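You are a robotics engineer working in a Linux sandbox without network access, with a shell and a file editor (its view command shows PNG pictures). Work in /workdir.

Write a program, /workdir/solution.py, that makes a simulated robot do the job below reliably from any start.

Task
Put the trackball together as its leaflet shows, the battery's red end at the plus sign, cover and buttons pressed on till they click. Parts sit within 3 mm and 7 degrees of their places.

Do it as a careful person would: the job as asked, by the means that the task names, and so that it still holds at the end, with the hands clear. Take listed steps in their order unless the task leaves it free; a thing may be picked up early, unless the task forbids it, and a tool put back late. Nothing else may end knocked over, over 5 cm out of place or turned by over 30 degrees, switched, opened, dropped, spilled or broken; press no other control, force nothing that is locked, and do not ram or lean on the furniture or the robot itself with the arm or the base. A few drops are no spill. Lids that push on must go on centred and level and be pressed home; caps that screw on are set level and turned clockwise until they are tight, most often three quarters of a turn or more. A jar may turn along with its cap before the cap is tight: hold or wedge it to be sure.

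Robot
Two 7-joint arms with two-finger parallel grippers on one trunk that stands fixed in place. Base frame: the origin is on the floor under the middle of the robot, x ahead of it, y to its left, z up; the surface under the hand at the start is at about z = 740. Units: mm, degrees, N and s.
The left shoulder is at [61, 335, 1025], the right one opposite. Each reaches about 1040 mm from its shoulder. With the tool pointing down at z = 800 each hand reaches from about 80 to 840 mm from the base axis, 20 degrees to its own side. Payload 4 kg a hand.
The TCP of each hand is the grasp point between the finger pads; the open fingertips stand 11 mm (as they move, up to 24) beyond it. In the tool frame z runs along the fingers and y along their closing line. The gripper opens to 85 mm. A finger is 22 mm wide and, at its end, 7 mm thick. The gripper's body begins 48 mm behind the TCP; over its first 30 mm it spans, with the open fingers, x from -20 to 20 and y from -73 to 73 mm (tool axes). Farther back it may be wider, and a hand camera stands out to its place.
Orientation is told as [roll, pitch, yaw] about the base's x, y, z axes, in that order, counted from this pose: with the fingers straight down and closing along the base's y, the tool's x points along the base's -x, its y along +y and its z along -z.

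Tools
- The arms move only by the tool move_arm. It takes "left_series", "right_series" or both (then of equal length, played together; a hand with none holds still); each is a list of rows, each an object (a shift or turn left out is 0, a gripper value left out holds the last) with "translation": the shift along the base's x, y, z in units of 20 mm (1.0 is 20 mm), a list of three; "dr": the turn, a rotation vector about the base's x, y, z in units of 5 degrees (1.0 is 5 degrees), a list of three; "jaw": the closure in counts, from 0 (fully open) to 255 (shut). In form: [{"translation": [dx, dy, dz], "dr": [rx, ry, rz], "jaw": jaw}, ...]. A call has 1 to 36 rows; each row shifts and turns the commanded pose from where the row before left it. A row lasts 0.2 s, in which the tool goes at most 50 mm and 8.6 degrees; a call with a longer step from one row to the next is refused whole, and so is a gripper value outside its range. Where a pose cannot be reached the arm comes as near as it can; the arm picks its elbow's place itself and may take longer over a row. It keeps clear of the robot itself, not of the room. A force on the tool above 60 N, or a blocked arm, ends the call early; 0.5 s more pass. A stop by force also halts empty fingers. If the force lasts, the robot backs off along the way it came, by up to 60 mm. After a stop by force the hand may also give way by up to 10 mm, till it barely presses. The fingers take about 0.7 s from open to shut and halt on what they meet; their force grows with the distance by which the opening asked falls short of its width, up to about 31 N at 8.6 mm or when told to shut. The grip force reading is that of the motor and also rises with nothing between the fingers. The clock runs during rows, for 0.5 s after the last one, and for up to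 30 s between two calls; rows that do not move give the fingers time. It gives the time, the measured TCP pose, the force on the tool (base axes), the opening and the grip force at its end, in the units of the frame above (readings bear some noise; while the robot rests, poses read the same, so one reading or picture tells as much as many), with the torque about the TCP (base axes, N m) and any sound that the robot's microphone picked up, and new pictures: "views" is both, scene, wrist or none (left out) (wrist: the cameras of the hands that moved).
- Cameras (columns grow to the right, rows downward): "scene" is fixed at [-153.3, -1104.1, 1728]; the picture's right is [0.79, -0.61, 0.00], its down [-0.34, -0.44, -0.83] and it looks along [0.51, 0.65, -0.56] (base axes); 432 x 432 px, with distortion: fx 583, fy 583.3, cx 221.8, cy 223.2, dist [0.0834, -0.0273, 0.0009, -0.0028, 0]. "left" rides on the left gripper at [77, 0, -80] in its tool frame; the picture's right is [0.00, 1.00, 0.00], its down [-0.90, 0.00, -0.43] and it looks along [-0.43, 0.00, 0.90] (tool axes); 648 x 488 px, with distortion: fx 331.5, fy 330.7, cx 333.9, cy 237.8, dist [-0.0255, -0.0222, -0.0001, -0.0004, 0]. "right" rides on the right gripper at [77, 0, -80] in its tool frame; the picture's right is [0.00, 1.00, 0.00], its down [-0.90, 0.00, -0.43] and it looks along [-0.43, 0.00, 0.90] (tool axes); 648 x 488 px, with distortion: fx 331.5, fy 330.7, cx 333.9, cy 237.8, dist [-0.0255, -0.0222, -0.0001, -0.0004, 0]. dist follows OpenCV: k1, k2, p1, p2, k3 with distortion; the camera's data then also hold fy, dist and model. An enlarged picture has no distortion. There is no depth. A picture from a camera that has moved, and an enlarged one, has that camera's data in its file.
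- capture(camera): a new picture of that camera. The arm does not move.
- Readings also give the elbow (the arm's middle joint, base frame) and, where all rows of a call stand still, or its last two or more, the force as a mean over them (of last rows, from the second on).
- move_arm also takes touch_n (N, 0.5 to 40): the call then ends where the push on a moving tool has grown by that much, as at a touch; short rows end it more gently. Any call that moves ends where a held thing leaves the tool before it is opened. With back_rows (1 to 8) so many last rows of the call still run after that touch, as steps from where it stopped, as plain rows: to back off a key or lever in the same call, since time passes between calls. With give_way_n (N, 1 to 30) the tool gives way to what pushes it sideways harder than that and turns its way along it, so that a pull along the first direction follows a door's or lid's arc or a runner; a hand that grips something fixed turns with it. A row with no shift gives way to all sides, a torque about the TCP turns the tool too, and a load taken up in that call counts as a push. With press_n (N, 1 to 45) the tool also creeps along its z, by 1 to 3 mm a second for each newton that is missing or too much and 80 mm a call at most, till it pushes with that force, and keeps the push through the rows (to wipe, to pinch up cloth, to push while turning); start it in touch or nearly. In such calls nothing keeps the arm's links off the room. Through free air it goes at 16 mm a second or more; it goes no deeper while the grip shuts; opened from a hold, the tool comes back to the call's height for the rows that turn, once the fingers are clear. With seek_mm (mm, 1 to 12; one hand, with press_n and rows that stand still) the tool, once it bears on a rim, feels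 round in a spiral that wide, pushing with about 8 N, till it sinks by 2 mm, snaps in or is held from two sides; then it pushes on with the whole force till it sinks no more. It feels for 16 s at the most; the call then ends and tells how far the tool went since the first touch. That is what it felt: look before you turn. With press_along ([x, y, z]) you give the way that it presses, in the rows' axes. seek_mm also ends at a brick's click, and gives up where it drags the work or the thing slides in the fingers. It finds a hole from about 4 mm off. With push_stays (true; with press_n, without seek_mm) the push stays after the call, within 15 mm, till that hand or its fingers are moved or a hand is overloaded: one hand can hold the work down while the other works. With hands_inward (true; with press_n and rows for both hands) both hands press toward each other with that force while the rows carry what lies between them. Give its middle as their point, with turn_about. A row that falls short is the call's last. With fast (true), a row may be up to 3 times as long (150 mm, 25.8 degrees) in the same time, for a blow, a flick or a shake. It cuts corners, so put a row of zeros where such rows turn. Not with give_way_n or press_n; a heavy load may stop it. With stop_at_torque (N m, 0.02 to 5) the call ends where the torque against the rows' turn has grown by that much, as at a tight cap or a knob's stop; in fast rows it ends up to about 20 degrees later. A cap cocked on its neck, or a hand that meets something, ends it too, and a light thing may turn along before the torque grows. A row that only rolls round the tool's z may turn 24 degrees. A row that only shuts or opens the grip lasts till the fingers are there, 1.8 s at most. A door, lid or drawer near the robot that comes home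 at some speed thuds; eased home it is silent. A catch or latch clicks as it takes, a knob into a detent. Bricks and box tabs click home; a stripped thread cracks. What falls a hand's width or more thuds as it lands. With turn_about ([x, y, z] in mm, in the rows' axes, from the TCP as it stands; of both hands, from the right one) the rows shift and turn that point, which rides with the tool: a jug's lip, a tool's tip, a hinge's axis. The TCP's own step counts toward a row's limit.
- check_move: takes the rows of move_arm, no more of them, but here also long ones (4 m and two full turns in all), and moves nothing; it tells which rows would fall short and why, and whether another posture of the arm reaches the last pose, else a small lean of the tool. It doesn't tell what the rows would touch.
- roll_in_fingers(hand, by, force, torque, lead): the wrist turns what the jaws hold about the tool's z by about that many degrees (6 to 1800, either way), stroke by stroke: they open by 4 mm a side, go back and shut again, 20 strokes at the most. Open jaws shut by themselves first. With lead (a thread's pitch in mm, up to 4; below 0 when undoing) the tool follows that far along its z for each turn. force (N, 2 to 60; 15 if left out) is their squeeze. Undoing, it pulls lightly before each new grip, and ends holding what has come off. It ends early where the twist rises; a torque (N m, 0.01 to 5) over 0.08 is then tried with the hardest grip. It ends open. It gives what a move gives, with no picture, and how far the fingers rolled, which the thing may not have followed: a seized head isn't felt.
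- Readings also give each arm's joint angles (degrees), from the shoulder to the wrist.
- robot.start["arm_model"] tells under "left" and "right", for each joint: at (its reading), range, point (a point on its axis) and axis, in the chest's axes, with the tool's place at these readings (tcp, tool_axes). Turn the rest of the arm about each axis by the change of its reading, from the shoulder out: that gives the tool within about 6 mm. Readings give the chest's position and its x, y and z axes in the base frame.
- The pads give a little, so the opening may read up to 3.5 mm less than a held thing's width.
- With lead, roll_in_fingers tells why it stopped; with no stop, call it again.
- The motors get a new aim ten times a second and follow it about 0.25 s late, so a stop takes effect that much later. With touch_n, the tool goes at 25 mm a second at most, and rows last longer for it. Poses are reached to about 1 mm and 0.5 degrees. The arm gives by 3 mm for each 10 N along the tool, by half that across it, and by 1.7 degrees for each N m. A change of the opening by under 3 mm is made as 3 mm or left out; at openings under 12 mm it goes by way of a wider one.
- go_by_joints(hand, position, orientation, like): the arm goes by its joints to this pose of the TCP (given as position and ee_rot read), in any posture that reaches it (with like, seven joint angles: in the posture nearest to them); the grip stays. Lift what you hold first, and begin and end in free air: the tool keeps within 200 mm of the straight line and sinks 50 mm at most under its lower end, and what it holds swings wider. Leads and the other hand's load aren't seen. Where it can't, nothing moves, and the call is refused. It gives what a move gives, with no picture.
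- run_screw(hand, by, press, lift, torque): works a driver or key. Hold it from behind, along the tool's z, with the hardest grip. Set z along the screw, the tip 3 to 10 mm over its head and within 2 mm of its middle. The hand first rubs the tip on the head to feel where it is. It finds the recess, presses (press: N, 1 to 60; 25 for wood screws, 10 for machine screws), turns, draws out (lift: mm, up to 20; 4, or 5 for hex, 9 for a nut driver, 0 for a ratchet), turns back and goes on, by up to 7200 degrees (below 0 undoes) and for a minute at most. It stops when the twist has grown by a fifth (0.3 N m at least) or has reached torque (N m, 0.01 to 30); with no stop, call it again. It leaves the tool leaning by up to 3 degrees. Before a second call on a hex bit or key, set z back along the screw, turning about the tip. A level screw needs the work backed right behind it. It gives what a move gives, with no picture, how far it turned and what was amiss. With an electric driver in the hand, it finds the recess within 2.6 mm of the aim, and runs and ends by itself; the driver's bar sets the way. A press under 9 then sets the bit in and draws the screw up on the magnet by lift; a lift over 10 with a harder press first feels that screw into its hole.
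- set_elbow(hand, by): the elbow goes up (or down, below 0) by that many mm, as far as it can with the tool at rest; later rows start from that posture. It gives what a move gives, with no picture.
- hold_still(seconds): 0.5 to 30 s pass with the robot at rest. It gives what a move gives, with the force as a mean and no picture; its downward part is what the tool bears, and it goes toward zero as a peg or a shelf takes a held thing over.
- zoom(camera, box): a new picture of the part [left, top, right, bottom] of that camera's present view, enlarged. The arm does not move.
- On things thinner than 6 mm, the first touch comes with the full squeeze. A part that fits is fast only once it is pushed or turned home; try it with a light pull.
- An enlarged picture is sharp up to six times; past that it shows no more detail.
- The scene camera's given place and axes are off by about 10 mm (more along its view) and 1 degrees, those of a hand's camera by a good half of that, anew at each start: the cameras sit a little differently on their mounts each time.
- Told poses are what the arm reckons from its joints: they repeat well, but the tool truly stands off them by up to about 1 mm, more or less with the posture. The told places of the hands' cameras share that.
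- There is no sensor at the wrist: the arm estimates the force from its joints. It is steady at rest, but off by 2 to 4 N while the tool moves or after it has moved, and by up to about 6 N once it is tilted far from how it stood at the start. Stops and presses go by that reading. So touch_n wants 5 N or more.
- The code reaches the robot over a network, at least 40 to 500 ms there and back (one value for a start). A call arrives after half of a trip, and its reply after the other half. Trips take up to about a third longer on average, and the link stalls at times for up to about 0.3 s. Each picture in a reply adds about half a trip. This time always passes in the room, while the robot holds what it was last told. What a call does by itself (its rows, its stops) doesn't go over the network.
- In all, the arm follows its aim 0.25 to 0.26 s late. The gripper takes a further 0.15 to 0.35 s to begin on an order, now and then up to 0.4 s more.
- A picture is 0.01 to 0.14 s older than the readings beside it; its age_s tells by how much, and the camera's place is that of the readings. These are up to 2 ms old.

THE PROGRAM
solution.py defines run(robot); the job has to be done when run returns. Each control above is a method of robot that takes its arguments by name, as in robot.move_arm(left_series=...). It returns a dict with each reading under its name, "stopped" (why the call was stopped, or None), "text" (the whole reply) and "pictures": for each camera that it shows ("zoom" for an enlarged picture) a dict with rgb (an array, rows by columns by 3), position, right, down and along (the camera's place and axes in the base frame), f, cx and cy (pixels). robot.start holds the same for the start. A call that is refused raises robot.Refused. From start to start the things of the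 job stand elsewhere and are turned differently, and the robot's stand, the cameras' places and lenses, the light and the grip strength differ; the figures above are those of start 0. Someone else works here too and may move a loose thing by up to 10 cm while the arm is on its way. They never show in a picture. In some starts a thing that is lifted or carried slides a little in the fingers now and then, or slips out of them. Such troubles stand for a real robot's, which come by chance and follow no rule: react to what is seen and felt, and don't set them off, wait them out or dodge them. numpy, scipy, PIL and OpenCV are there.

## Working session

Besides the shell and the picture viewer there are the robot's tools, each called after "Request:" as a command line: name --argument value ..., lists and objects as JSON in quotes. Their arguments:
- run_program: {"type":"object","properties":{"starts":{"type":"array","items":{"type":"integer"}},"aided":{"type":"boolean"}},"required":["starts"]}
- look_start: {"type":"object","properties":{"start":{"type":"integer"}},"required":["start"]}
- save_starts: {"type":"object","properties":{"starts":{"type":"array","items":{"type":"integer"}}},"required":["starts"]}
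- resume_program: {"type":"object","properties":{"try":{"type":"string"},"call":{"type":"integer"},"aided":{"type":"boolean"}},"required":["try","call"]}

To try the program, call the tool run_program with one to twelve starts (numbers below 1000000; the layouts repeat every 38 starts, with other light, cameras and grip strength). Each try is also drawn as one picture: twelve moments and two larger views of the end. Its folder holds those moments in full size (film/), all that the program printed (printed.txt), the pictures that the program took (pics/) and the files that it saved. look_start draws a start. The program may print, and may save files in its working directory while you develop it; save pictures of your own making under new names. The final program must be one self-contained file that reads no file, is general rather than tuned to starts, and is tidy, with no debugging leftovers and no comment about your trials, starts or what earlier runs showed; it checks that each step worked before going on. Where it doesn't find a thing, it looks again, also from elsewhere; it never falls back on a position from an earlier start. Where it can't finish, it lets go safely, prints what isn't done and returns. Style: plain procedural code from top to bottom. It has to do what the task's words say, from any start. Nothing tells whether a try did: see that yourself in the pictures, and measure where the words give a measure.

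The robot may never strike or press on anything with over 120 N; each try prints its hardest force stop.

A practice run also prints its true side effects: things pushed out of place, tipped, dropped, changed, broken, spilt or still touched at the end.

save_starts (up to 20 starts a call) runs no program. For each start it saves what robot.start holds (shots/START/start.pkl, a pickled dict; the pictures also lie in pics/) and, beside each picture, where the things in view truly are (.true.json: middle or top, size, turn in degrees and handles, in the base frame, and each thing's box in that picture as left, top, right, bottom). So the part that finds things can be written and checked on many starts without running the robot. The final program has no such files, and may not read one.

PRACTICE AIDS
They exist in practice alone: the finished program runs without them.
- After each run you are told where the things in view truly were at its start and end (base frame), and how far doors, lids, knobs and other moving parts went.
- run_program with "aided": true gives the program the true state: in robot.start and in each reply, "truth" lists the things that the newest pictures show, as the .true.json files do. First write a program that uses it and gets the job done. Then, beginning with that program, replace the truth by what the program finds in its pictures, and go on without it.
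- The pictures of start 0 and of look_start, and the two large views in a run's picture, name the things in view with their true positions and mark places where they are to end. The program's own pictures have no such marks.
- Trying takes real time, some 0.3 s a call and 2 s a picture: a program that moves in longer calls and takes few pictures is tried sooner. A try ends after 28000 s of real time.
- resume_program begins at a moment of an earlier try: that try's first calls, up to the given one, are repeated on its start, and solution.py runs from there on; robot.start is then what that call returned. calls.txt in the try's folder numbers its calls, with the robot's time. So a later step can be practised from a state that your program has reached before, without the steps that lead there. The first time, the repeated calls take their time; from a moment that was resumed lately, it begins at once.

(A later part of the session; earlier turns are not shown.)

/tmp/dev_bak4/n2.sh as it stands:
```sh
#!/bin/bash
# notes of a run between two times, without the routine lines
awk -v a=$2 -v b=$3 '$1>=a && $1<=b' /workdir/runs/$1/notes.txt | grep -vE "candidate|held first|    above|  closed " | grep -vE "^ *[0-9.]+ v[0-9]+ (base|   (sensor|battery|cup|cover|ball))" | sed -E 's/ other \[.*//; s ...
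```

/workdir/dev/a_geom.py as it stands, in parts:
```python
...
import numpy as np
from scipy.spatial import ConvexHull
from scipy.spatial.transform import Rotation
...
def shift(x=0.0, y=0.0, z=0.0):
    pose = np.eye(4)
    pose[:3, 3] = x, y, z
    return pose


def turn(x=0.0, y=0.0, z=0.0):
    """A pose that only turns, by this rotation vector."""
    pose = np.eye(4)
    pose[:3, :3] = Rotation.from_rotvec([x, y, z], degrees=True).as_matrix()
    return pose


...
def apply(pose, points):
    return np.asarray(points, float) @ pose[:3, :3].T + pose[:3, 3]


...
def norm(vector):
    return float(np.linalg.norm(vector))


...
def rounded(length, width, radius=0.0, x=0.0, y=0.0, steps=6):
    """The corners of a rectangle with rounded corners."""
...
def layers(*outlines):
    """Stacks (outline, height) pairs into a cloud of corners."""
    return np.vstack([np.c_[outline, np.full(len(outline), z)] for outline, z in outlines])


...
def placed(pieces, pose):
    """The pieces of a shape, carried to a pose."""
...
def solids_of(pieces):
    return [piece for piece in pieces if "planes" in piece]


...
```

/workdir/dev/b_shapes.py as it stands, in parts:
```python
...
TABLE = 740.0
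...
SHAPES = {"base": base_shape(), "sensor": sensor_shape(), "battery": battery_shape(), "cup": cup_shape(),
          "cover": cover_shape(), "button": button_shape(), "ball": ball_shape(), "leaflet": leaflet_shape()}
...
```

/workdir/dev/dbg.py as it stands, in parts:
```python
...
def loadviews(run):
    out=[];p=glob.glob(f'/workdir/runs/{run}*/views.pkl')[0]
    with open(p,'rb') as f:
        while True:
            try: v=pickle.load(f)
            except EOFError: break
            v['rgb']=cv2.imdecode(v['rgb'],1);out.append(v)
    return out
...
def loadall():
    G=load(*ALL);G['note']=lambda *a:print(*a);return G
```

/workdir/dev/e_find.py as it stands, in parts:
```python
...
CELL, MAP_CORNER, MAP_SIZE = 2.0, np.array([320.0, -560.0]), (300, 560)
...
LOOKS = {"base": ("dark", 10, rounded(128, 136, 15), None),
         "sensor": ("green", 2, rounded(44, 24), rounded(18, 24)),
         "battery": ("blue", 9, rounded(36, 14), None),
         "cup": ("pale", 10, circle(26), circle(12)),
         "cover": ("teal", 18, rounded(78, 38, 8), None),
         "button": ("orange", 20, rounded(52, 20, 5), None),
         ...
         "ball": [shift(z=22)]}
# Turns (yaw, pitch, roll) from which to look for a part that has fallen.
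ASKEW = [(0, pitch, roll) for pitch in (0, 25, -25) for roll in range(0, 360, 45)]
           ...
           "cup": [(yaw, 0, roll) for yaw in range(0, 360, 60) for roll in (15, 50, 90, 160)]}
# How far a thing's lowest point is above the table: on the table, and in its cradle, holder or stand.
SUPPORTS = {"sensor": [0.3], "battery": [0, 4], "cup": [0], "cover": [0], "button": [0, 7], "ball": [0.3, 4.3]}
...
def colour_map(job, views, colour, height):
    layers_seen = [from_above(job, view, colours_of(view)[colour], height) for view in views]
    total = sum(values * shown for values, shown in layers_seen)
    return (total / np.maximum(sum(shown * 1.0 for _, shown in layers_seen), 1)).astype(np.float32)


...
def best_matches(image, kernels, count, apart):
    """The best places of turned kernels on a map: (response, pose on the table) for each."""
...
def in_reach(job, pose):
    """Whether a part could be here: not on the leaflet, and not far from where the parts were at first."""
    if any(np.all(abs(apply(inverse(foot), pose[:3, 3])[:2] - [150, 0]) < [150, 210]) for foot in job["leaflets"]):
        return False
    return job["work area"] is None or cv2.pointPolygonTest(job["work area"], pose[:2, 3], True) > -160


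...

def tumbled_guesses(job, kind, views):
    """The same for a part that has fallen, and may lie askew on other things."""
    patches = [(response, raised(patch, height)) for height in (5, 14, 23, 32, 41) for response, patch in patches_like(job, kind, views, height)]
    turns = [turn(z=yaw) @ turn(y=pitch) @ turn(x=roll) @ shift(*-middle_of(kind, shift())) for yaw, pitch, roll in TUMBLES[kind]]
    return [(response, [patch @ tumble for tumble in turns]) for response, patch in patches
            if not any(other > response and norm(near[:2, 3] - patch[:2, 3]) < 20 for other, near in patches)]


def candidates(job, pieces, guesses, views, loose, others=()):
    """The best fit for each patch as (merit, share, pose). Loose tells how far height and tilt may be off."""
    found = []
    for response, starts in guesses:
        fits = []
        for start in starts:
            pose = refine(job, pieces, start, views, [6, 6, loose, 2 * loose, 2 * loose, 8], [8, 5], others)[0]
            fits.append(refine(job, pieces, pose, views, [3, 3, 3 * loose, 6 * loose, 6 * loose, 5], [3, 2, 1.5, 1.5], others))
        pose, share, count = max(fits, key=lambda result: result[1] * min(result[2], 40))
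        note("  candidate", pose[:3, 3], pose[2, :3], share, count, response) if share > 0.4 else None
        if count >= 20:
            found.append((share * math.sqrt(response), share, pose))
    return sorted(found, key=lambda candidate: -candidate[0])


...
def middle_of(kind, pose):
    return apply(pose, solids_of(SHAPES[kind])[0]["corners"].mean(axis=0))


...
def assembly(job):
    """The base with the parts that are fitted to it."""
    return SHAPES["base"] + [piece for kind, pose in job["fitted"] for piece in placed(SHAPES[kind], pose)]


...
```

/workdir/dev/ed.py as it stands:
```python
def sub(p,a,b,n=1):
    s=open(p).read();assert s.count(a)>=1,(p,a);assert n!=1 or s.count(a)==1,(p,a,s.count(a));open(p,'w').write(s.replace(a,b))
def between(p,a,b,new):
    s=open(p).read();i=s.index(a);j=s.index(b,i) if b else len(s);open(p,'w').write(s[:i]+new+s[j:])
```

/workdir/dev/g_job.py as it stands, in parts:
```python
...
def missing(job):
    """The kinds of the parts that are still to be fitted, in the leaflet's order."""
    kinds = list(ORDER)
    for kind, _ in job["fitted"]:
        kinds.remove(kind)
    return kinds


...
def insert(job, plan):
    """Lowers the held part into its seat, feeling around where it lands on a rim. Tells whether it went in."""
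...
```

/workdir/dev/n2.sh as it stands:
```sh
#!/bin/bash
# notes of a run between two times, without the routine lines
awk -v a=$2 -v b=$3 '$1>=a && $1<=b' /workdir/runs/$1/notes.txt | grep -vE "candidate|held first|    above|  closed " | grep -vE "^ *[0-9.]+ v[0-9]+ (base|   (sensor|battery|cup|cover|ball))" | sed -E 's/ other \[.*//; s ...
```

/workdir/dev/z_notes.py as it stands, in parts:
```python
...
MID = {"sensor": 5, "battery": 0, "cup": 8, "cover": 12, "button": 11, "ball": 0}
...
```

```bash
cd /workdir/dev && ./n2.sh 035_start186 255 390 170 | grep -v candidate | head -70; cat v1.py v8.py
```

```text
255.1 v61 [move_arm] ['heard: snap']
255.1 v61 press [-3.3 2.4 11.2] [ 1.06 -0.66 -0.17]
260.8 v63 base [ 0.26 -0.08 0.03 -0.02 0.01 -0.04] 0.98 262
260.8 v63 still cup 0.87 (1.733702059788787, 0.5999430352936131)
260.8 v63 PLAN button right 20 [69.38 -0. 0. ] [-0.38 0. 0. ] [ 0. 0. 39.34] 4.90 False
277.2 v64 track button 1 [-0.27 0.3 0.66 -0.44 0.12 -0.48] 1.00 [ 0.05 0.21 -0.66 0.44 -0.12 -0.01] 1.00
278.8 v65 track button 1 [-0.16 -0.11 1.08 -0.11 -0.09 -0.01] 1.00 [ 0.08 0.48 -1.08 0.11 0.09 0.09] 1.00
278.8 v65 track button 2 [-0.23 -0.41 0.96 0.07 0.65 -0.07] 1.00 [ 0.28 0.19 -0.96 -0.07 -0.65 -0.02] 0.98
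278.8 v65 pick at [ 597.92 -162.37 740. ] 68.89 open 34 
282.0 v65 down [ 0.05 0.99 -0.35 -0.19 -0.05 -0.06]
283.4 v66 grip [-0.61 0.1 -0.05 -0. -0.04 0.2 ] 0.82 
287.5 v66 STOP 10 the held thing left the too
287.5 v66 MISS right [ 9.72 134.75 -11.5 -0.21 -0.27 -134.43] [ 23.3 47.8 4.8 74.2 -4.1 58.3 -63.8]
287.5 v66 SETBACK ['button']
315.6 v75 base [ 0.11 -0.3 -0.35 -0.04 0.03 -0.2 ] 0.87 920
315.6 v75 PLAN button
315.6 v75 SETBACK ['button']
384.1 v94 base [ 0.17 -0.43 -0.53 0. 0.05 -0.33] 0.88 1551
384.1 v94 PLAN button
384.1 v94 SETBACK ['button']
from dbg import *
import sys
G=loadall();V=loadviews(sys.argv[1])
ks=eval(sys.argv[2]);cols=int(sys.argv[3]);sc=float(sys.argv[4])
mosaic([gam(V[k]['rgb']) for k in ks],cols,'/tmp/a.png',sc,[f"{k} w{V[k]['width']} t{V[k]['clock']}" for k in ks])
from dbg import *
# crops around the base: RUN [views] cols size [radius] [x y z of base frame]
G=loadall();globals().update({k:v for k,v in G.items() if k[0]!='_'})
V=loadviews(sys.argv[1]);ks=eval(sys.argv[2]);size=int(sys.argv[4]);R=float(sys.argv[5]) if sys.argv[5:] else 90;P=[float(a) for a in sys.argv[6:9]] or [0,0,15]
ims=[]
for k in ks:
    v=V[k];c=apply(inverse(camera_pose(v,v['mounts'])),apply(v['base'],P));px=project(v,c);r=R*v['focal'][0]/c[2]
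    M=np.array([[size/2/r,0,size/2-px[0]*size/2/r],[0,size/2/r,size/2-px[1]*size/2/r]])
    ims.append(cv2.warpAffine(gam(v['rgb'],0.6 if v['rgb'].mean()<110 else 0.9),M,(size,size),flags=cv2.INTER_CUBIC))
mosaic(ims,int(sys.argv[3]),'/tmp/a.png',1.0,[f"{k} t{V[k]['clock']}" for k in ks])
```

```bash
cd /workdir/dev && python3 v8.py 035_start180 "[74,75,76,99,100,101]" 3 380 80 0 10 25 && cp /tmp/a.png /tmp/b.png && python3 v8.py 035_start186 "[66,67,68,69,70,93]" 3 380 70 90 0 15
```

```text
(no output)
```

View /tmp/b.png

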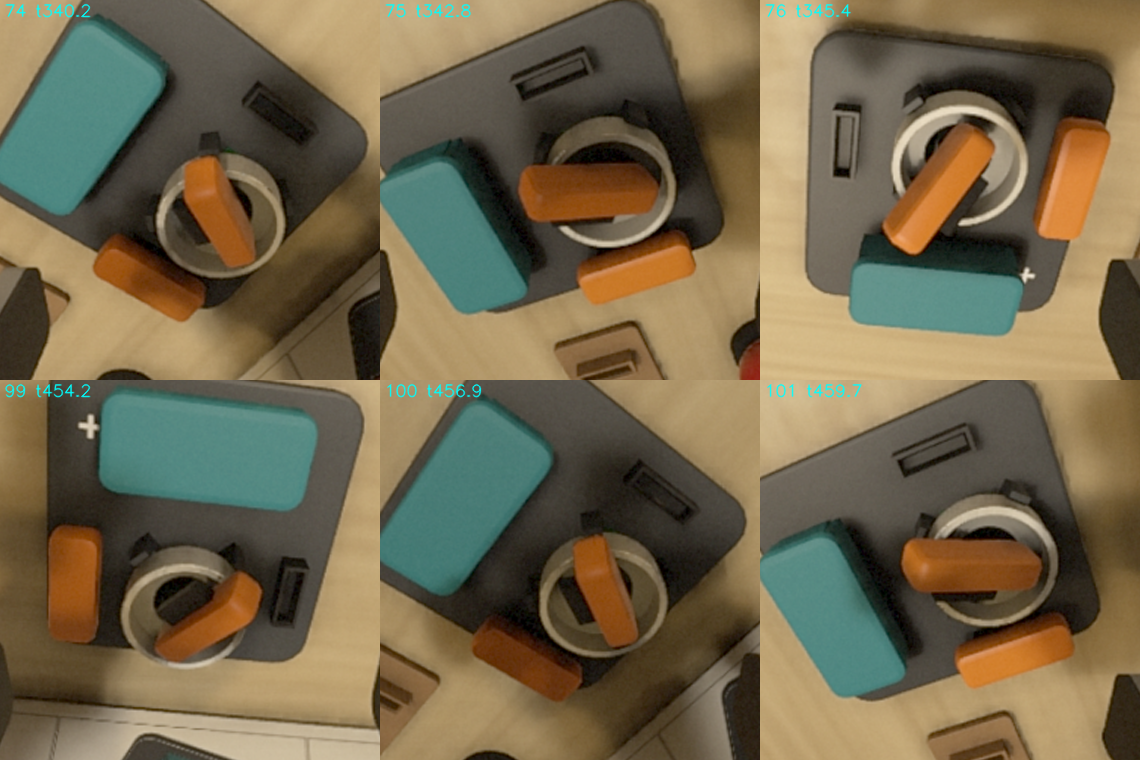

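View /tmp/a.png

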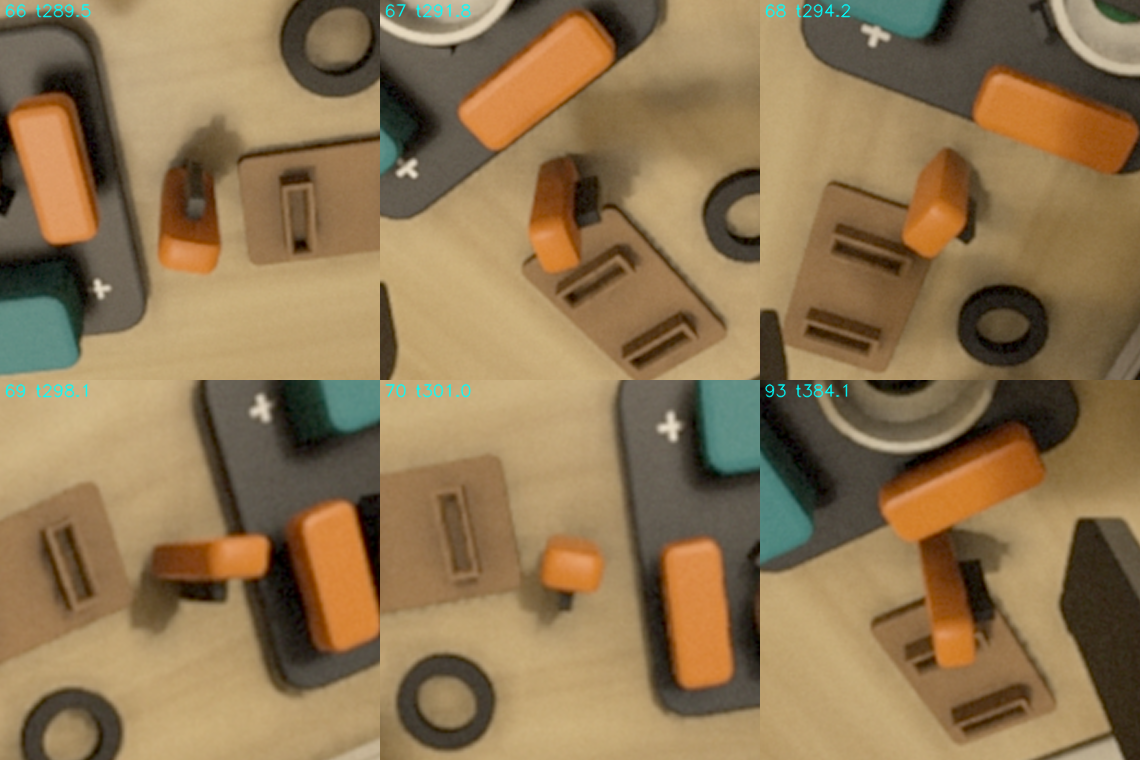

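```bash
cd /workdir/dev && cp -r /workdir/dev /tmp/dev_bak5 && cat dbg.py u4.py ed.py t10.py; ls /workdir/runs | tr '\n' ' ' | cut -c1-3000; grep -l "DROPPED" /workdir/runs/*/notes.txt | tr '\n' ' '
```

```text
import sys,pickle,os
sys.path.insert(0,'/workdir/dev')
from mos import mosaic
import numpy as np, cv2
np.set_printoptions(precision=2,suppress=True,linewidth=170)
def load(*names):
    g={'__name__':'sol'}
    for n in names: exec(compile(open(f'/workdir/dev/{n}.py').read(),n,'exec'),g)
    return g
def gam(rgb,g=0.6): return (255*(rgb[...,::-1]/255.)**g).astype('uint8').copy()
def overlay(G,view,items,reach=1.0,z=2,crop=True,size=None):
    im=cv2.resize(gam(view['rgb']),None,fx=z,fy=z,interpolation=cv2.INTER_CUBIC);allp=[]
    for camera,pieces,pose,bl in items:
        o=G['outline_in_view'](view,camera,pieces,pose,bl)
        off,w,_=G['find_edges'](view,o,reach)
        for p,n,d,k,s in zip(o['pixels'],o['normals'],off,w,o['scale']):
            q=(p+0.5)*z-0.5;allp.append(q)
            c=(0,0,255) if k<0.2 else (0,255,0) if abs(d/s)<2*(0.15+0.35/s) else (0,255,255)
            cv2.circle(im,(int(q[0]*8),int(q[1]*8)),9,c,-1,cv2.LINE_AA,3)
    if crop and allp:
        a=np.array(allp);lo=np.maximum(a.min(0)-25,0).astype(int);hi=(a.max(0)+25).astype(int)
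        im=im[lo[1]:hi[1],lo[0]:hi[0]]
    if size:
        k=min(size/im.shape[1],size/im.shape[0]);im=cv2.resize(im,None,fx=k,fy=k,interpolation=cv2.INTER_AREA)
    return im
def orth(G,v,cam,o,ax,ay,xr,yr,s=5,grid=10,g=0.55,gain=None):
    xs=np.arange(xr[0],xr[1],1/s);ys=np.arange(yr[1],yr[0],-1/s)
    X,Y=np.meshgrid(xs,ys)
    P=np.array(o)+X[...,None]*np.array(ax)+Y[...,None]*np.array(ay)
    uv=G['project'](v,G['apply'](G['inverse'](cam),P)).astype('float32')
    im=cv2.remap(gam(v['rgb'],g),uv[...,0],uv[...,1],cv2.INTER_CUBIC)
    if gain: im=np.clip((im.astype(float)-np.percentile(im,1))*gain,0,255).astype('uint8')
    ov=im.copy()
    for x in range(int(np.ceil(xr[0]/grid))*grid,int(xr[1]),grid):
        u=int(round((x-xr[0])*s));cv2.line(ov,(u,0),(u,im.shape[0]),(255,255,0),1);cv2.putText(im,str(x),(u+1,10),0,0.4,(0,255,255),1)
    for y in range(int(np.ceil(yr[0]/grid))*grid,int(yr[1]),grid):
        u=int(round((yr[1]-y)*s));cv2.line(ov,(0,u),(im.shape[1],u),(255,255,0),1);cv2.putText(im,str(y),(0,u-1),0,0.4,(0,255,255),1)
    return cv2.addWeighted(im,0.75,ov,0.25,0)
def wire(G,v,cam,pieces,pose,z=2,g=0.55,gain=None,col=(0,255,0)):
    im=cv2.resize(gam(v['rgb'],g),None,fx=z,fy=z,interpolation=cv2.INTER_CUBIC)
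    if gain: im=np.clip((im.astype(float)-np.percentile(im,1))*gain,0,255).astype('uint8')
    eye=G['apply'](G['inverse'](pose),cam[:3,3]);sol=[p for p in pieces if 'planes' in p]
    for p in pieces:
        e=p['edges'];to=G['unit'](eye-e[:,:3]);f1=(e[:,6:9]*to).sum(1)>0;f2=(e[:,9:]*to).sum(1)>0
        k=(f1!=f2)|(f1&f2&((e[:,6:9]*e[:,9:]).sum(1)<0.93));k&=~G['rays_hit'](sol,e[:,:3]+to*0.3,eye,-0.1)
        for q in G['project'](v,G['apply'](G['inverse'](cam)@pose,e[k,:3])):
            q=(q+0.5)*z-0.5;cv2.circle(im,(int(q[0]*8),int(q[1]*8)),5,col,-1,cv2.LINE_AA,3)
    return im
import json,glob
def pics(run):
    out=[]
    for f in sorted(glob.glob(f'/workdir/runs/{run}*/pics/*.png')):
        j=json.load(open(f[:-4]+'.json'));j['rgb']=cv2.imread(f)[...,::-1].copy();j['name']=os.path.basename(f)[:-4];out.append(j)
    return out
def loadlog(path):
    L,T=pickle.load(open(path,'rb'))
    bias={v['hand']:v['tool'][:3,3]-v['read'][:3,3] for v in L if v['tag']=='start'}
    for v in L: v['rgb']=cv2.imdecode(v['rgb'],1);v['tool'][:3,3]-=bias[v['hand']]
    return L,T
def loadviews(run):
    out=[];p=glob.glob(f'/workdir/runs/{run}*/views.pkl')[0]
    with open(p,'rb') as f:
        while True:
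            try: v=pickle.load(f)
            except EOFError: break
            v['rgb']=cv2.imdecode(v['rgb'],1);out.append(v)
    return out
ALL=['a_geom','b_shapes','c_see','d_move','e_find','f_plan','g_job']
def loadall():
    G=load(*ALL);G['note']=lambda *a:print(*a);return G
from dbg import *
import t9,time,re
G=loadall();G['note']=lambda *a:None;globals().update({k:v for k,v in G.items() if k[0]!='_'})
def case(run):
    s=int(run.split('start')[1]);V=loadviews(run)
    txt=open(glob.glob(f'/workdir/runs/{run}*/notes.txt')[0]).read()
    m=re.search(r'v(\d+) PLAN',txt)
    if m and int(m[1])<len(V): n=int(m[1]);mounts=V[n]['mounts'];views=V[:6]
    elif run=='025_start52': mounts={'left':np.array([5.85,-1.82,-0.03,-0.04,-0.36,0.31]),'right':np.array([-4.2,2.3,1.23,0.07,0.13,0.42])};views=V[:6]
    else: mounts=V[-1]['mounts'];views=V[:6]
    return s,views,mounts,V
def test(run):
    s,views,mounts,V=case(run);T=t9.layout(s%38)
    job={'mounts':mounts,'leaflets':[],'work area':None,'fitted':[],'loose':[]}
    r=[];G['note']=lambda *a:r.append(a)
    job['leaflets']=find_leaflet(job,views);o='%s leaf %s '%(run,(job['leaflets'][0][:2,3]-T['leaflets'][0][:2,3]).round() if job['leaflets'] else None)
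    job['base']=find_base(job,views)
    if job['base'] is None: return o+'NO BASE'
    measure_base(job,views);o+='base %.1f sh %.2f'%(norm(job['base'][:2,3]-T['base'][:2,3]),r[-1][2])
    for kind in dict.fromkeys(ORDER):
        r.clear();P=find_parts(job,kind,ORDER.count(kind),views);tr=[middle_of(kind,p['pose']) for p in T['loose'] if p['kind']==kind]
        cand=[(min(norm(a[1][:2]-t[:2]) for t in tr) if tr else 0,a[3],a[5]) for a in r if a[0]=='  candidate']
        o+=' |%s '%kind[:3]+','.join('%.1f'%min([norm(middle_of(kind,p)-t) for t in tr] or [-1]) for p in P)+(' MISSING' if len(P)<ORDER.count(kind) else '')
        o+=' %s/%s'%(','.join('%d'%(100*c[1]) for c in cand if c[0]<14),'%d'%(100*max([c[1] for c in cand if c[0]>=14],default=0)))
        job['loose']+=[{'kind':kind,'pose':p} for p in P]
    room,head=map_clutter(job,views);cv2.imwrite(f'/tmp/room_{run}.png',np.dstack([(room>0)*255,(head>0)*160,(head>0)*160]).astype('uint8')[::-1,::-1])
    pts=np.array([[x,y,740] for x in range(360,800,4) for y in range(-400,450,4) if cv2.pointPolygonTest(T['work area'],(x,y),False)>0],float)
    return o+' |bare %d'%(100*(room_at(room,pts)>0).mean())
if __name__=='__main__':
    from multiprocessing import Pool
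    with Pool(2) as p:
        for o in p.imap(test,sys.argv[1:]): print(o,flush=True)
def sub(p,a,b,n=1):
    s=open(p).read();assert s.count(a)>=1,(p,a);assert n!=1 or s.count(a)==1,(p,a,s.count(a));open(p,'w').write(s.replace(a,b))
def between(p,a,b,new):
    s=open(p).read();i=s.index(a);j=s.index(b,i) if b else len(s);open(p,'w').write(s[:i]+new+s[j:])
from t9 import *
def chain(s,k,rest,seed):
    rng=np.random.default_rng(seed);job=layout(s)
    order=['sensor','battery','cup','cover','button']
    for f in order[:order.index(k)]:
        job['loose']=[p for p in job['loose'] if p['kind']!=f];job['fitted'].append((f,SEATS[f][0]))
    ps=[p for p in job['loose'] if p['kind']==k]
    if not ps: return 'no part'
    part=ps[0];part['pose']=shift(*part['pose'][:2,3],740)@turn(z=rng.uniform(0,360))@rest
    out=[];seats=[job['base']@S for S in SEATS[k]]
    for _ in range(5):
        t0=time.time();pl=[x for x in [plan_move(job,part,seats)] if x]
        if all(x['cost']>15 for x in pl): pl+=[x for x in [plan_detour(job,part,seats)] if x]
        if not pl: out.append('NONE %.0fs'%(time.time()-t0));break
        b=min(pl,key=lambda x:x['cost'])
        out.append('%s w%d %.0f/%.0f c%.0f up%.0f %.0fs'%(b['hand'][0],b['width'],angles_of(b['start']@b['grip'])[1],angles_of(b['goal']@b['grip'])[1],b['cost'],b['goal'][2,2],time.time()-t0))
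        if not b['detour']: break
        part['pose']=settled(k,b['goal'],5)
    return ' | '.join(out)
def f(a): return '%d %s %s: %s'%(a[0],a[1],a[2],chain(a[0],a[1],{'side':ON_SIDE,'down':UPSIDE_DOWN}[a[2]][a[1]],a[0]))
if __name__=='__main__':
    from multiprocessing import Pool
    with Pool(2) as p:
        for o in p.imap(f,[(int(s),k,r) for s in sys.argv[1:] for k in ('button',) for r in ('down',)]): print(o,flush=True)
002_start1 004_start1 005_start1 006_start10 007_start39 008_start39 009_start0 009_start13 010_start10 010_start17 010_start19 010_start2 010_start22 010_start23 010_start25 010_start29 010_start5 010_start6 010_start7 010_start9 011_start2 012_start2 013_start2 014_start2 015_start2 016_start2 017_start2 018_start2 019_start2 020_start1 020_start2 021_start0 021_start10 021_start13 021_start5 021_start6 022_start0 022_start10 022_start13 022_start22 023_start10 023_start22 023_start5 024_start1 024_start19 024_start7 024_start9 025_start41 025_start42 025_start46 025_start48 025_start49 025_start50 025_start52 025_start53 030_start48 031_start100 031_start105 031_start109 031_start24 031_start48 031_start52 032_start128 032_start139 032_start147 032_start150 032_start48 032_start52 033_start152 033_start153 033_start154 033_start155 033_start156 033_start157 033_start158 033_start159 033_start160 033_start161 033_start163 033_start164 034_start165 034_start167 034_start168 034_start169 034_start170 034_start171 034_start172 034_start173 034_start174 034_start175 034_start176 035_start178 035_start179 035_start180 035_start181 035_start182 035_start183 035_start184 035_start186 035_start187 035_start189 
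/workdir/runs/024_start1/notes.txt /workdir/runs/024_start19/notes.txt /workdir/runs/024_start7/notes.txt /workdir/runs/024_start9/notes.txt 
```

```bash
cd /workdir/dev && cat > /tmp/e1.py <<'EOF'
import sys;sys.path.insert(0,'/workdir/dev')
from ed import *
f='/workdir/dev/e_find.py'
between(f,"# Turns (yaw, pitch, roll) from which","# How far a thing's lowest point",'')
between(f,"def tumbled_guesses(","def candidates(",'''def probes(kind):
    """Points inside the coloured solid of a part and just outside it, about its middle, with weights for and against."""
    piece, middle = solids_of(SHAPES[kind])[0], middle_of(kind, shift())
    points = middle + np.random.default_rng(0).uniform(-1, 1, (4000, 3)) * (np.ptp(piece["corners"], axis=0) / 2 + 8)
    depth = (points @ piece["planes"][:, :3].T + piece["planes"][:, 3]).max(axis=1)
    inside, outside = points[depth < 0][:100], points[(depth > 2) & (depth < 8)][:150]
    return np.vstack([inside, outside]) - middle, np.r_[np.full(len(inside), 1 / len(inside)), np.full(len(outside), -1 / len(outside))]


def tumbled_guesses(job, kind, views):
    """The same for a part that has fallen: the turns and places in which it best fills the space that has its colour."""
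    space = np.stack([colour_map(job, views, LOOKS[kind][0], height) for height in range(0, 68, 4)], axis=-1)
    blobs = gaussian_filter(space, (2.5, 2.5, 1)) - gaussian_filter(space, (12, 12, 1))
    points, weights = probes(kind)
    turns = Rotation.random(1 if kind == "ball" else 500, random_state=0).as_matrix()
    turned = (points @ turns.transpose(0, 2, 1) / [CELL, CELL, 4]).astype(np.float32)
    neighbours, guesses = np.array(list(itertools.product((-1, 0, 1), repeat=3))), []
    for response, patch in best_matches(blobs.max(axis=2), {0: np.ones((1, 1))}, 12, 30):
        if response < 0.15 or not in_reach(job, patch) or len(guesses) == 6:
            continue
        cell = ((patch[:2, 3] - MAP_CORNER) / CELL).astype(int)
        middles = np.tile(np.r_[cell, blobs[tuple(cell)].argmax()].astype(np.float32), (len(turns), 1))
        for stride in ([3, 3, 1.5], [2, 2, 1], [2, 2, 1], [1, 1, 0.5]):
            scores = np.array([values_at(space, turned + (middles + step)[:, None]) @ weights for step in neighbours * stride])
            middles += (neighbours * stride)[scores.argmax(axis=0)]
        starts = []
        for k in np.argsort(-scores.max(axis=0))[:10]:
            pose = shift(*(middles[k] * [CELL, CELL, 4] + [*MAP_CORNER, TABLE]))
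            pose[:3, :3] = turns[k]
            starts += [pose @ flip @ shift(*-middle_of(kind, shift())) for flip in (shift(), turn(y=180))]
        guesses.append((max(float(scores.max()), 0.01), starts))
    return guesses


def values_at(space, cells):
    cells = np.clip((cells + 0.5).astype(int), 0, np.array(space.shape) - 1)
    return space[cells[..., 0], cells[..., 1], cells[..., 2]]


''')
sub('/workdir/dev/a_geom.py',"from scipy.spatial import ConvexHull","from scipy.ndimage import gaussian_filter\nfrom scipy.spatial import ConvexHull")
EOF
python3 /tmp/e1.py
cat > u10.py <<'EOF'
# offline: re-run find_parts for the first missing kind at every survey after the first. usage: u10.py [-v] RUN...
from dbg import *
import re,time
G=loadall();G['note']=lambda *a:None;globals().update({k:v for k,v in G.items() if k[0]!='_'})
NAMES={"sensor":"board","battery":"battery","cup":"cup","cover":"cover","button":"button","ball":"ball"};MID={"sensor":5,"battery":0,"cup":8,"cover":12,"button":11,"ball":0}
def surveys(run):
    L=open(glob.glob(f'/workdir/runs/{run}*/notes.txt')[0]).read().split('\n');V=loadviews(run);out=[];first=None;area=None
    for i,l in enumerate(L):
        m=re.match(r' *([0-9.]+) v(\d+) (.*)',l)
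        if not m: continue
        if m[3].startswith('SETBACK'): first=int(m[2]);kind=re.search(r"'(\w+)'",m[3])[1]
        if m[3].startswith('base ['):
            n=int(m[2])
            if area is None and n<len(V):
                area=cv2.convexHull(np.float32([*apply(V[n]['base'],layers((rounded(110,118),0))),*(p['pose'][:3,3] for p in V[n]['loose'])])[:,:2].copy())
            if first is not None and n-first>=6:
                v=V[n-1];job={'mounts':v['mounts'],'leaflets':v['leaflets'],'work area':area,'fitted':v['fitted'],'loose':[],'base':V[min(n,len(V)-1)]['base'],'vain looks':[],'failed grips':[]}
                out.append((float(m[1]),job,V[first:n],[t for w in V[first:n+1] for t in w.get('truth') or []],V[min(n,len(V)-1)]['loose']))
            first=None
    return out
def test(run):
    o=[];last=None
    for t,job,views,truth,old in surveys(run):
        kind=missing(job)[0]
        r=[];G['note']=lambda *a:r.append(a);t0=time.time()
        g=tumbled_guesses(job,kind,views);t1=time.time()
        found=candidates(job,SHAPES[kind],g,views,5.0,placed(assembly(job),job['base']))
        taken=[middle_of(kind,job['base']@p) for k,p in job['fitted'] if k==kind]
        found=[f for f in found if all(norm(middle_of(kind,f[2])-x)>17 for x in taken)]
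        T={tuple(x['centre']):x for x in truth if x['name'].split()[-1]==NAMES[kind]}.values()
        def err(p):
            c=apply(p,[0,0,MID[kind]])
            if T: x=min(T,key=lambda x:norm(c-x['centre']));return 'e%.1f tilt %.0f/%.0f'%(norm(c-x['centre']),x['tilt'],math.degrees(math.asin(abs(p[2,0])) if kind=='battery' else math.acos(np.clip(p[2,2],-1,1))))
            return 'old %.1f'%min([norm(middle_of(kind,p)-middle_of(kind,q['pose'])) for q in old if q['kind']==kind] or [-1])
        o.append('%s t%.0f %s n%d %.0f+%.0fs: '%(run,t,kind,len(views),t1-t0,time.time()-t1)+' | '.join('%.2f sh%.2f z%.0f up%s %s'%(m,s,middle_of(kind,p)[2]-740,p[2,:3].round(1),err(p)) for m,s,p in found[:2] if s>0.3))
    return '\n'.join(o)
if __name__=='__main__':
    from multiprocessing import Pool
    with Pool(2) as p:
        for o in p.imap(test,sys.argv[1:]):
            if o: print(o,flush=True)
EOF
time python3 u10.py 035_start186 035_start180 024_start1 024_start19 024_start7 024_start9
```

```text
< truncated: earlier output is in /tmp/bash_jobs.1000/980bb82a65ed/stdout >
 5+12s: 0.67 sh0.88 z26 up[-1.  0. -0.] old -1.0
035_start186 t384 button n19 8+25s: 0.68 sh0.90 z26 up[-1. -0. -0.] old -1.0
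035_start186 t468 button n19 8+25s: 0.67 sh0.88 z26 up[-1.  0. -0.] old -1.0
035_start186 t558 button n19 8+26s: 0.69 sh0.91 z26 up[ 1. -0. -0.] old -1.0
035_start180 t167 cup n6 3+3s: 0.32 sh0.50 z72 up[0.1 1.  0. ] old 311.5 | 0.21 sh0.32 z29 up[-0.   0.9  0.4] old 20.4
035_start180 t369 button n9 5+19s: 0.69 sh0.92 z44 up[-0.4 -0.9  0.1] old 0.1 | 0.69 sh0.92 z44 up[-0.4 -0.9  0.1] old 0.1
035_start180 t460 button n19 9+38s: 0.70 sh0.92 z44 up[-0.3 -0.9  0.1] old 0.1 | 0.70 sh0.92 z44 up[-0.3 -0.9  0.1] old 0.1
035_start180 t555 button n19 9+39s: 0.71 sh0.92 z44 up[-0.4 -0.9  0.1] old 0.0 | 0.71 sh0.92 z44 up[-0.4 -0.9  0.1] old 0.0
035_start180 t651 button n19 9+39s: 0.70 sh0.92 z44 up[0.3 0.9 0.1] old -1.0 | 0.70 sh0.92 z44 up[0.3 0.9 0.1] old -1.0
024_start1 t114 sensor n9 5+14s: 0.51 sh0.77 z19 up[ 0.1  0.4 -0.9] e8.5 tilt 24/157 | 0.50 sh0.67 z11 up[ 0.  -1.  -0.1] e351.5 tilt 24/95
024_start1 t259 battery n9 4+8s: 0.67 sh0.85 z6 up[ 0.  -0.6  0.8] e1.5 tilt 37/1 | 0.45 sh0.84 z7 up[-0.   1.   0.3] e1.3 tilt 37/1
024_start1 t344 cup n9 4+4s: 0.44 sh0.65 z78 up[ 0.1 -0.9  0.4] e369.4 tilt 0/63 | 0.27 sh0.41 z41 up[0.3 0.9 0.2] e342.1 tilt 0/78
024_start1 t445 cover n9 5+14s: 0.59 sh0.98 z28 up[-0.1 -1.   0.1] e0.7 tilt 84/85 | 0.56 sh0.92 z26 up[-0.1  1.  -0.1] e0.7 tilt 84/95
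024_start1 t524 cover n19 9+31s: 0.59 sh0.95 z28 up[0.1 1.  0.1] e0.6 tilt 84/84 | 0.55 sh0.94 z28 up[-0.1 -1.   0.1] e0.6 tilt 84/84
024_start1 t668 button n9 5+14s: 0.72 sh0.91 z10 up[0. 1. 0.] e0.7 tilt 90/89 | 0.69 sh0.96 z22 up[0.  0.2 1. ] e2.1 tilt 0/11
024_start1 t759 button n6 4+9s: 0.71 sh0.90 z10 up[-0.1 -1.   0. ] e0.5 tilt 90/89
024_start1 t832 button n19 9+36s: 0.70 sh0.90 z11 up[0. 1. 0.] e0.7 tilt 90/89 | 0.70 sh0.90 z11 up[-0. -1.  0.] e0.7 tilt 90/89
024_start1 t907 button n19 9+35s: 0.68 sh0.87 z11 up[0. 1. 0.] e0.8 tilt 90/89 | 0.68 sh0.87 z11 up[0. 1. 0.] e0.8 tilt 90/89
024_start1 t982 button n19 9+36s: 0.70 sh0.90 z10 up[0. 1. 0.] e0.6 tilt 90/89 | 0.70 sh0.90 z10 up[0. 1. 0.] e0.6 tilt 90/89
024_start19 t114 sensor n9 6+14s: 0.51 sh0.77 z19 up[ 0.1  0.4 -0.9] e8.5 tilt 24/157 | 0.50 sh0.67 z11 up[ 0.  -1.  -0.1] e351.5 tilt 24/95
024_start19 t259 battery n9 4+8s: 0.67 sh0.85 z6 up[ 0.  -0.6  0.8] e1.5 tilt 37/1 | 0.45 sh0.84 z7 up[-0.   1.   0.3] e1.3 tilt 37/1
024_start19 t344 cup n9 4+4s: 0.44 sh0.65 z78 up[ 0.1 -0.9  0.4] e369.4 tilt 0/63 | 0.27 sh0.41 z41 up[0.3 0.9 0.2] e342.1 tilt 0/78
024_start19 t445 cover n9 5+13s: 0.59 sh0.98 z28 up[-0.1 -1.   0.1] e0.7 tilt 84/85 | 0.56 sh0.92 z26 up[-0.1  1.  -0.1] e0.7 tilt 84/95
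024_start19 t524 cover n19 9+30s: 0.59 sh0.95 z28 up[0.1 1.  0.1] e0.6 tilt 84/84 | 0.55 sh0.94 z28 up[-0.1 -1.   0.1] e0.6 tilt 84/84
024_start19 t668 button n9 5+14s: 0.72 sh0.91 z10 up[0. 1. 0.] e0.7 tilt 90/89 | 0.69 sh0.96 z22 up[0.  0.2 1. ] e2.1 tilt 0/11
024_start19 t759 button n6 4+9s: 0.71 sh0.90 z10 up[-0.1 -1.   0. ] e0.5 tilt 90/89
024_start19 t832 button n19 9+36s: 0.70 sh0.90 z11 up[0. 1. 0.] e0.7 tilt 90/89 | 0.70 sh0.90 z11 up[-0. -1.  0.] e0.7 tilt 90/89
024_start19 t907 button n19 9+36s: 0.68 sh0.87 z11 up[0. 1. 0.] e0.8 tilt 90/89 | 0.68 sh0.87 z11 up[0. 1. 0.] e0.8 tilt 90/89
024_start19 t982 button n19 8+36s: 0.70 sh0.90 z10 up[0. 1. 0.] e0.6 tilt 90/89 | 0.70 sh0.90 z10 up[0. 1. 0.] e0.6 tilt 90/89
024_start7 t120 sensor n9 5+9s: 0.70 sh0.95 z11 up[ 0.1  0.  -1. ] e0.9 tilt 174/173 | 0.38 sh0.59 z38 up[ 0.  -0.2 -1. ] e446.9 tilt 174/167
024_start7 t198 sensor n19 9+32s: 0.67 sh0.93 z11 up[-0.1 -0.  -1. ] e1.2 tilt 174/173 | 0.61 sh0.93 z11 up[-0.1 -0.  -1. ] e1.2 tilt 174/173
024_start7 t288 sensor n19 9+32s: 0.69 sh0.95 z11 up[-0.1 -0.  -1. ] e1.0 tilt 174/173 | 0.63 sh0.95 z11 up[-0.1 -0.  -1. ] e0.9 tilt 174/173
024_start7 t380 sensor n19 9+33s: 0.66 sh0.92 z11 up[-0.1 -0.  -1. ] e1.1 tilt 174/173 | 0.61 sh0.92 z11 up[ 0.1  0.  -1. ] e1.2 tilt 174/173
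Still running in the background as job /tmp/bash_jobs.1000/980bb82a65ed (pid 8540).
```

```bash
cd /workdir/dev && kill -- -$(cat /tmp/bash_jobs.1000/980bb82a65ed/pid); sed -i "s#/workdir/runs/{run}\*/views.pkl#/workdir/runs/{run}/views.pkl#" dbg.py && sed -i "s#/workdir/runs/{run}\*/notes.txt#/workdir/runs/{run}/notes.txt#" u10.py u4.py && ./n2.sh 024_start19 90 118 200 | tail -8; ./n2.sh 024_start19 315 346 200 | tail -5; python3 - <<'EOF'
from dbg import *
V=loadviews('024_start19')
print([(k,v['clock']) for k,v in enumerate(V) if 88<v['clock']<100 or 316<v['clock']<330])
EOF
```

```text
114.2 v26 base [-0.05 0.14 -0.62 -0.02 0.14 0.07] 0.83 1411
114.2 v26 button [ 546.35 -139.19 747. ] -0.81 up [-0. -0. 1.]
114.2 v26 button [ 570.39 -256.24 740. ] 29.37 up [0. 0. 1.]
114.2 v26 TRUTH sensor [([584.0, -23.0, 763.0], -117.0, 24)] ['ERR [-0.57 1.28 -0.28] tilt true 24 est 23.8']
114.2 v26 PLAN sensor right 18 [-28.1 12.46 -7.83] [ 90. -10. 0.] [-1.78 -0. 27.8 ] 5.27 True
344.3 v76 base [-0.01 0.21 -0.77 -0.03 0.1 0.24] 0.84 1319
344.3 v76 button [ 546.46 -139.32 747. ] -0.87 up [-0. -0. 1.]
344.3 v76 button [ 570.31 -256.35 740. ] 29.48 up [0. 0. 1.]
344.3 v76 TRUTH cup [([567.0, -45.0, 768.0], 150.0, 0)] ['ERR [-0.27 0.73 0.3 ] tilt true 0 est 0.0']
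344.3 v76 PLAN cup left 52 [150.58 -0. 0. ] [-99.2 -0. 0. ] [ 0. 0. 24.8] 0.05 None
[(17, 89.3), (18, 91.7), (19, 94.0), (20, 97.7), (21, 99.9), (67, 318.1), (68, 320.4), (69, 322.6), (70, 327.1), (71, 329.9)]
```

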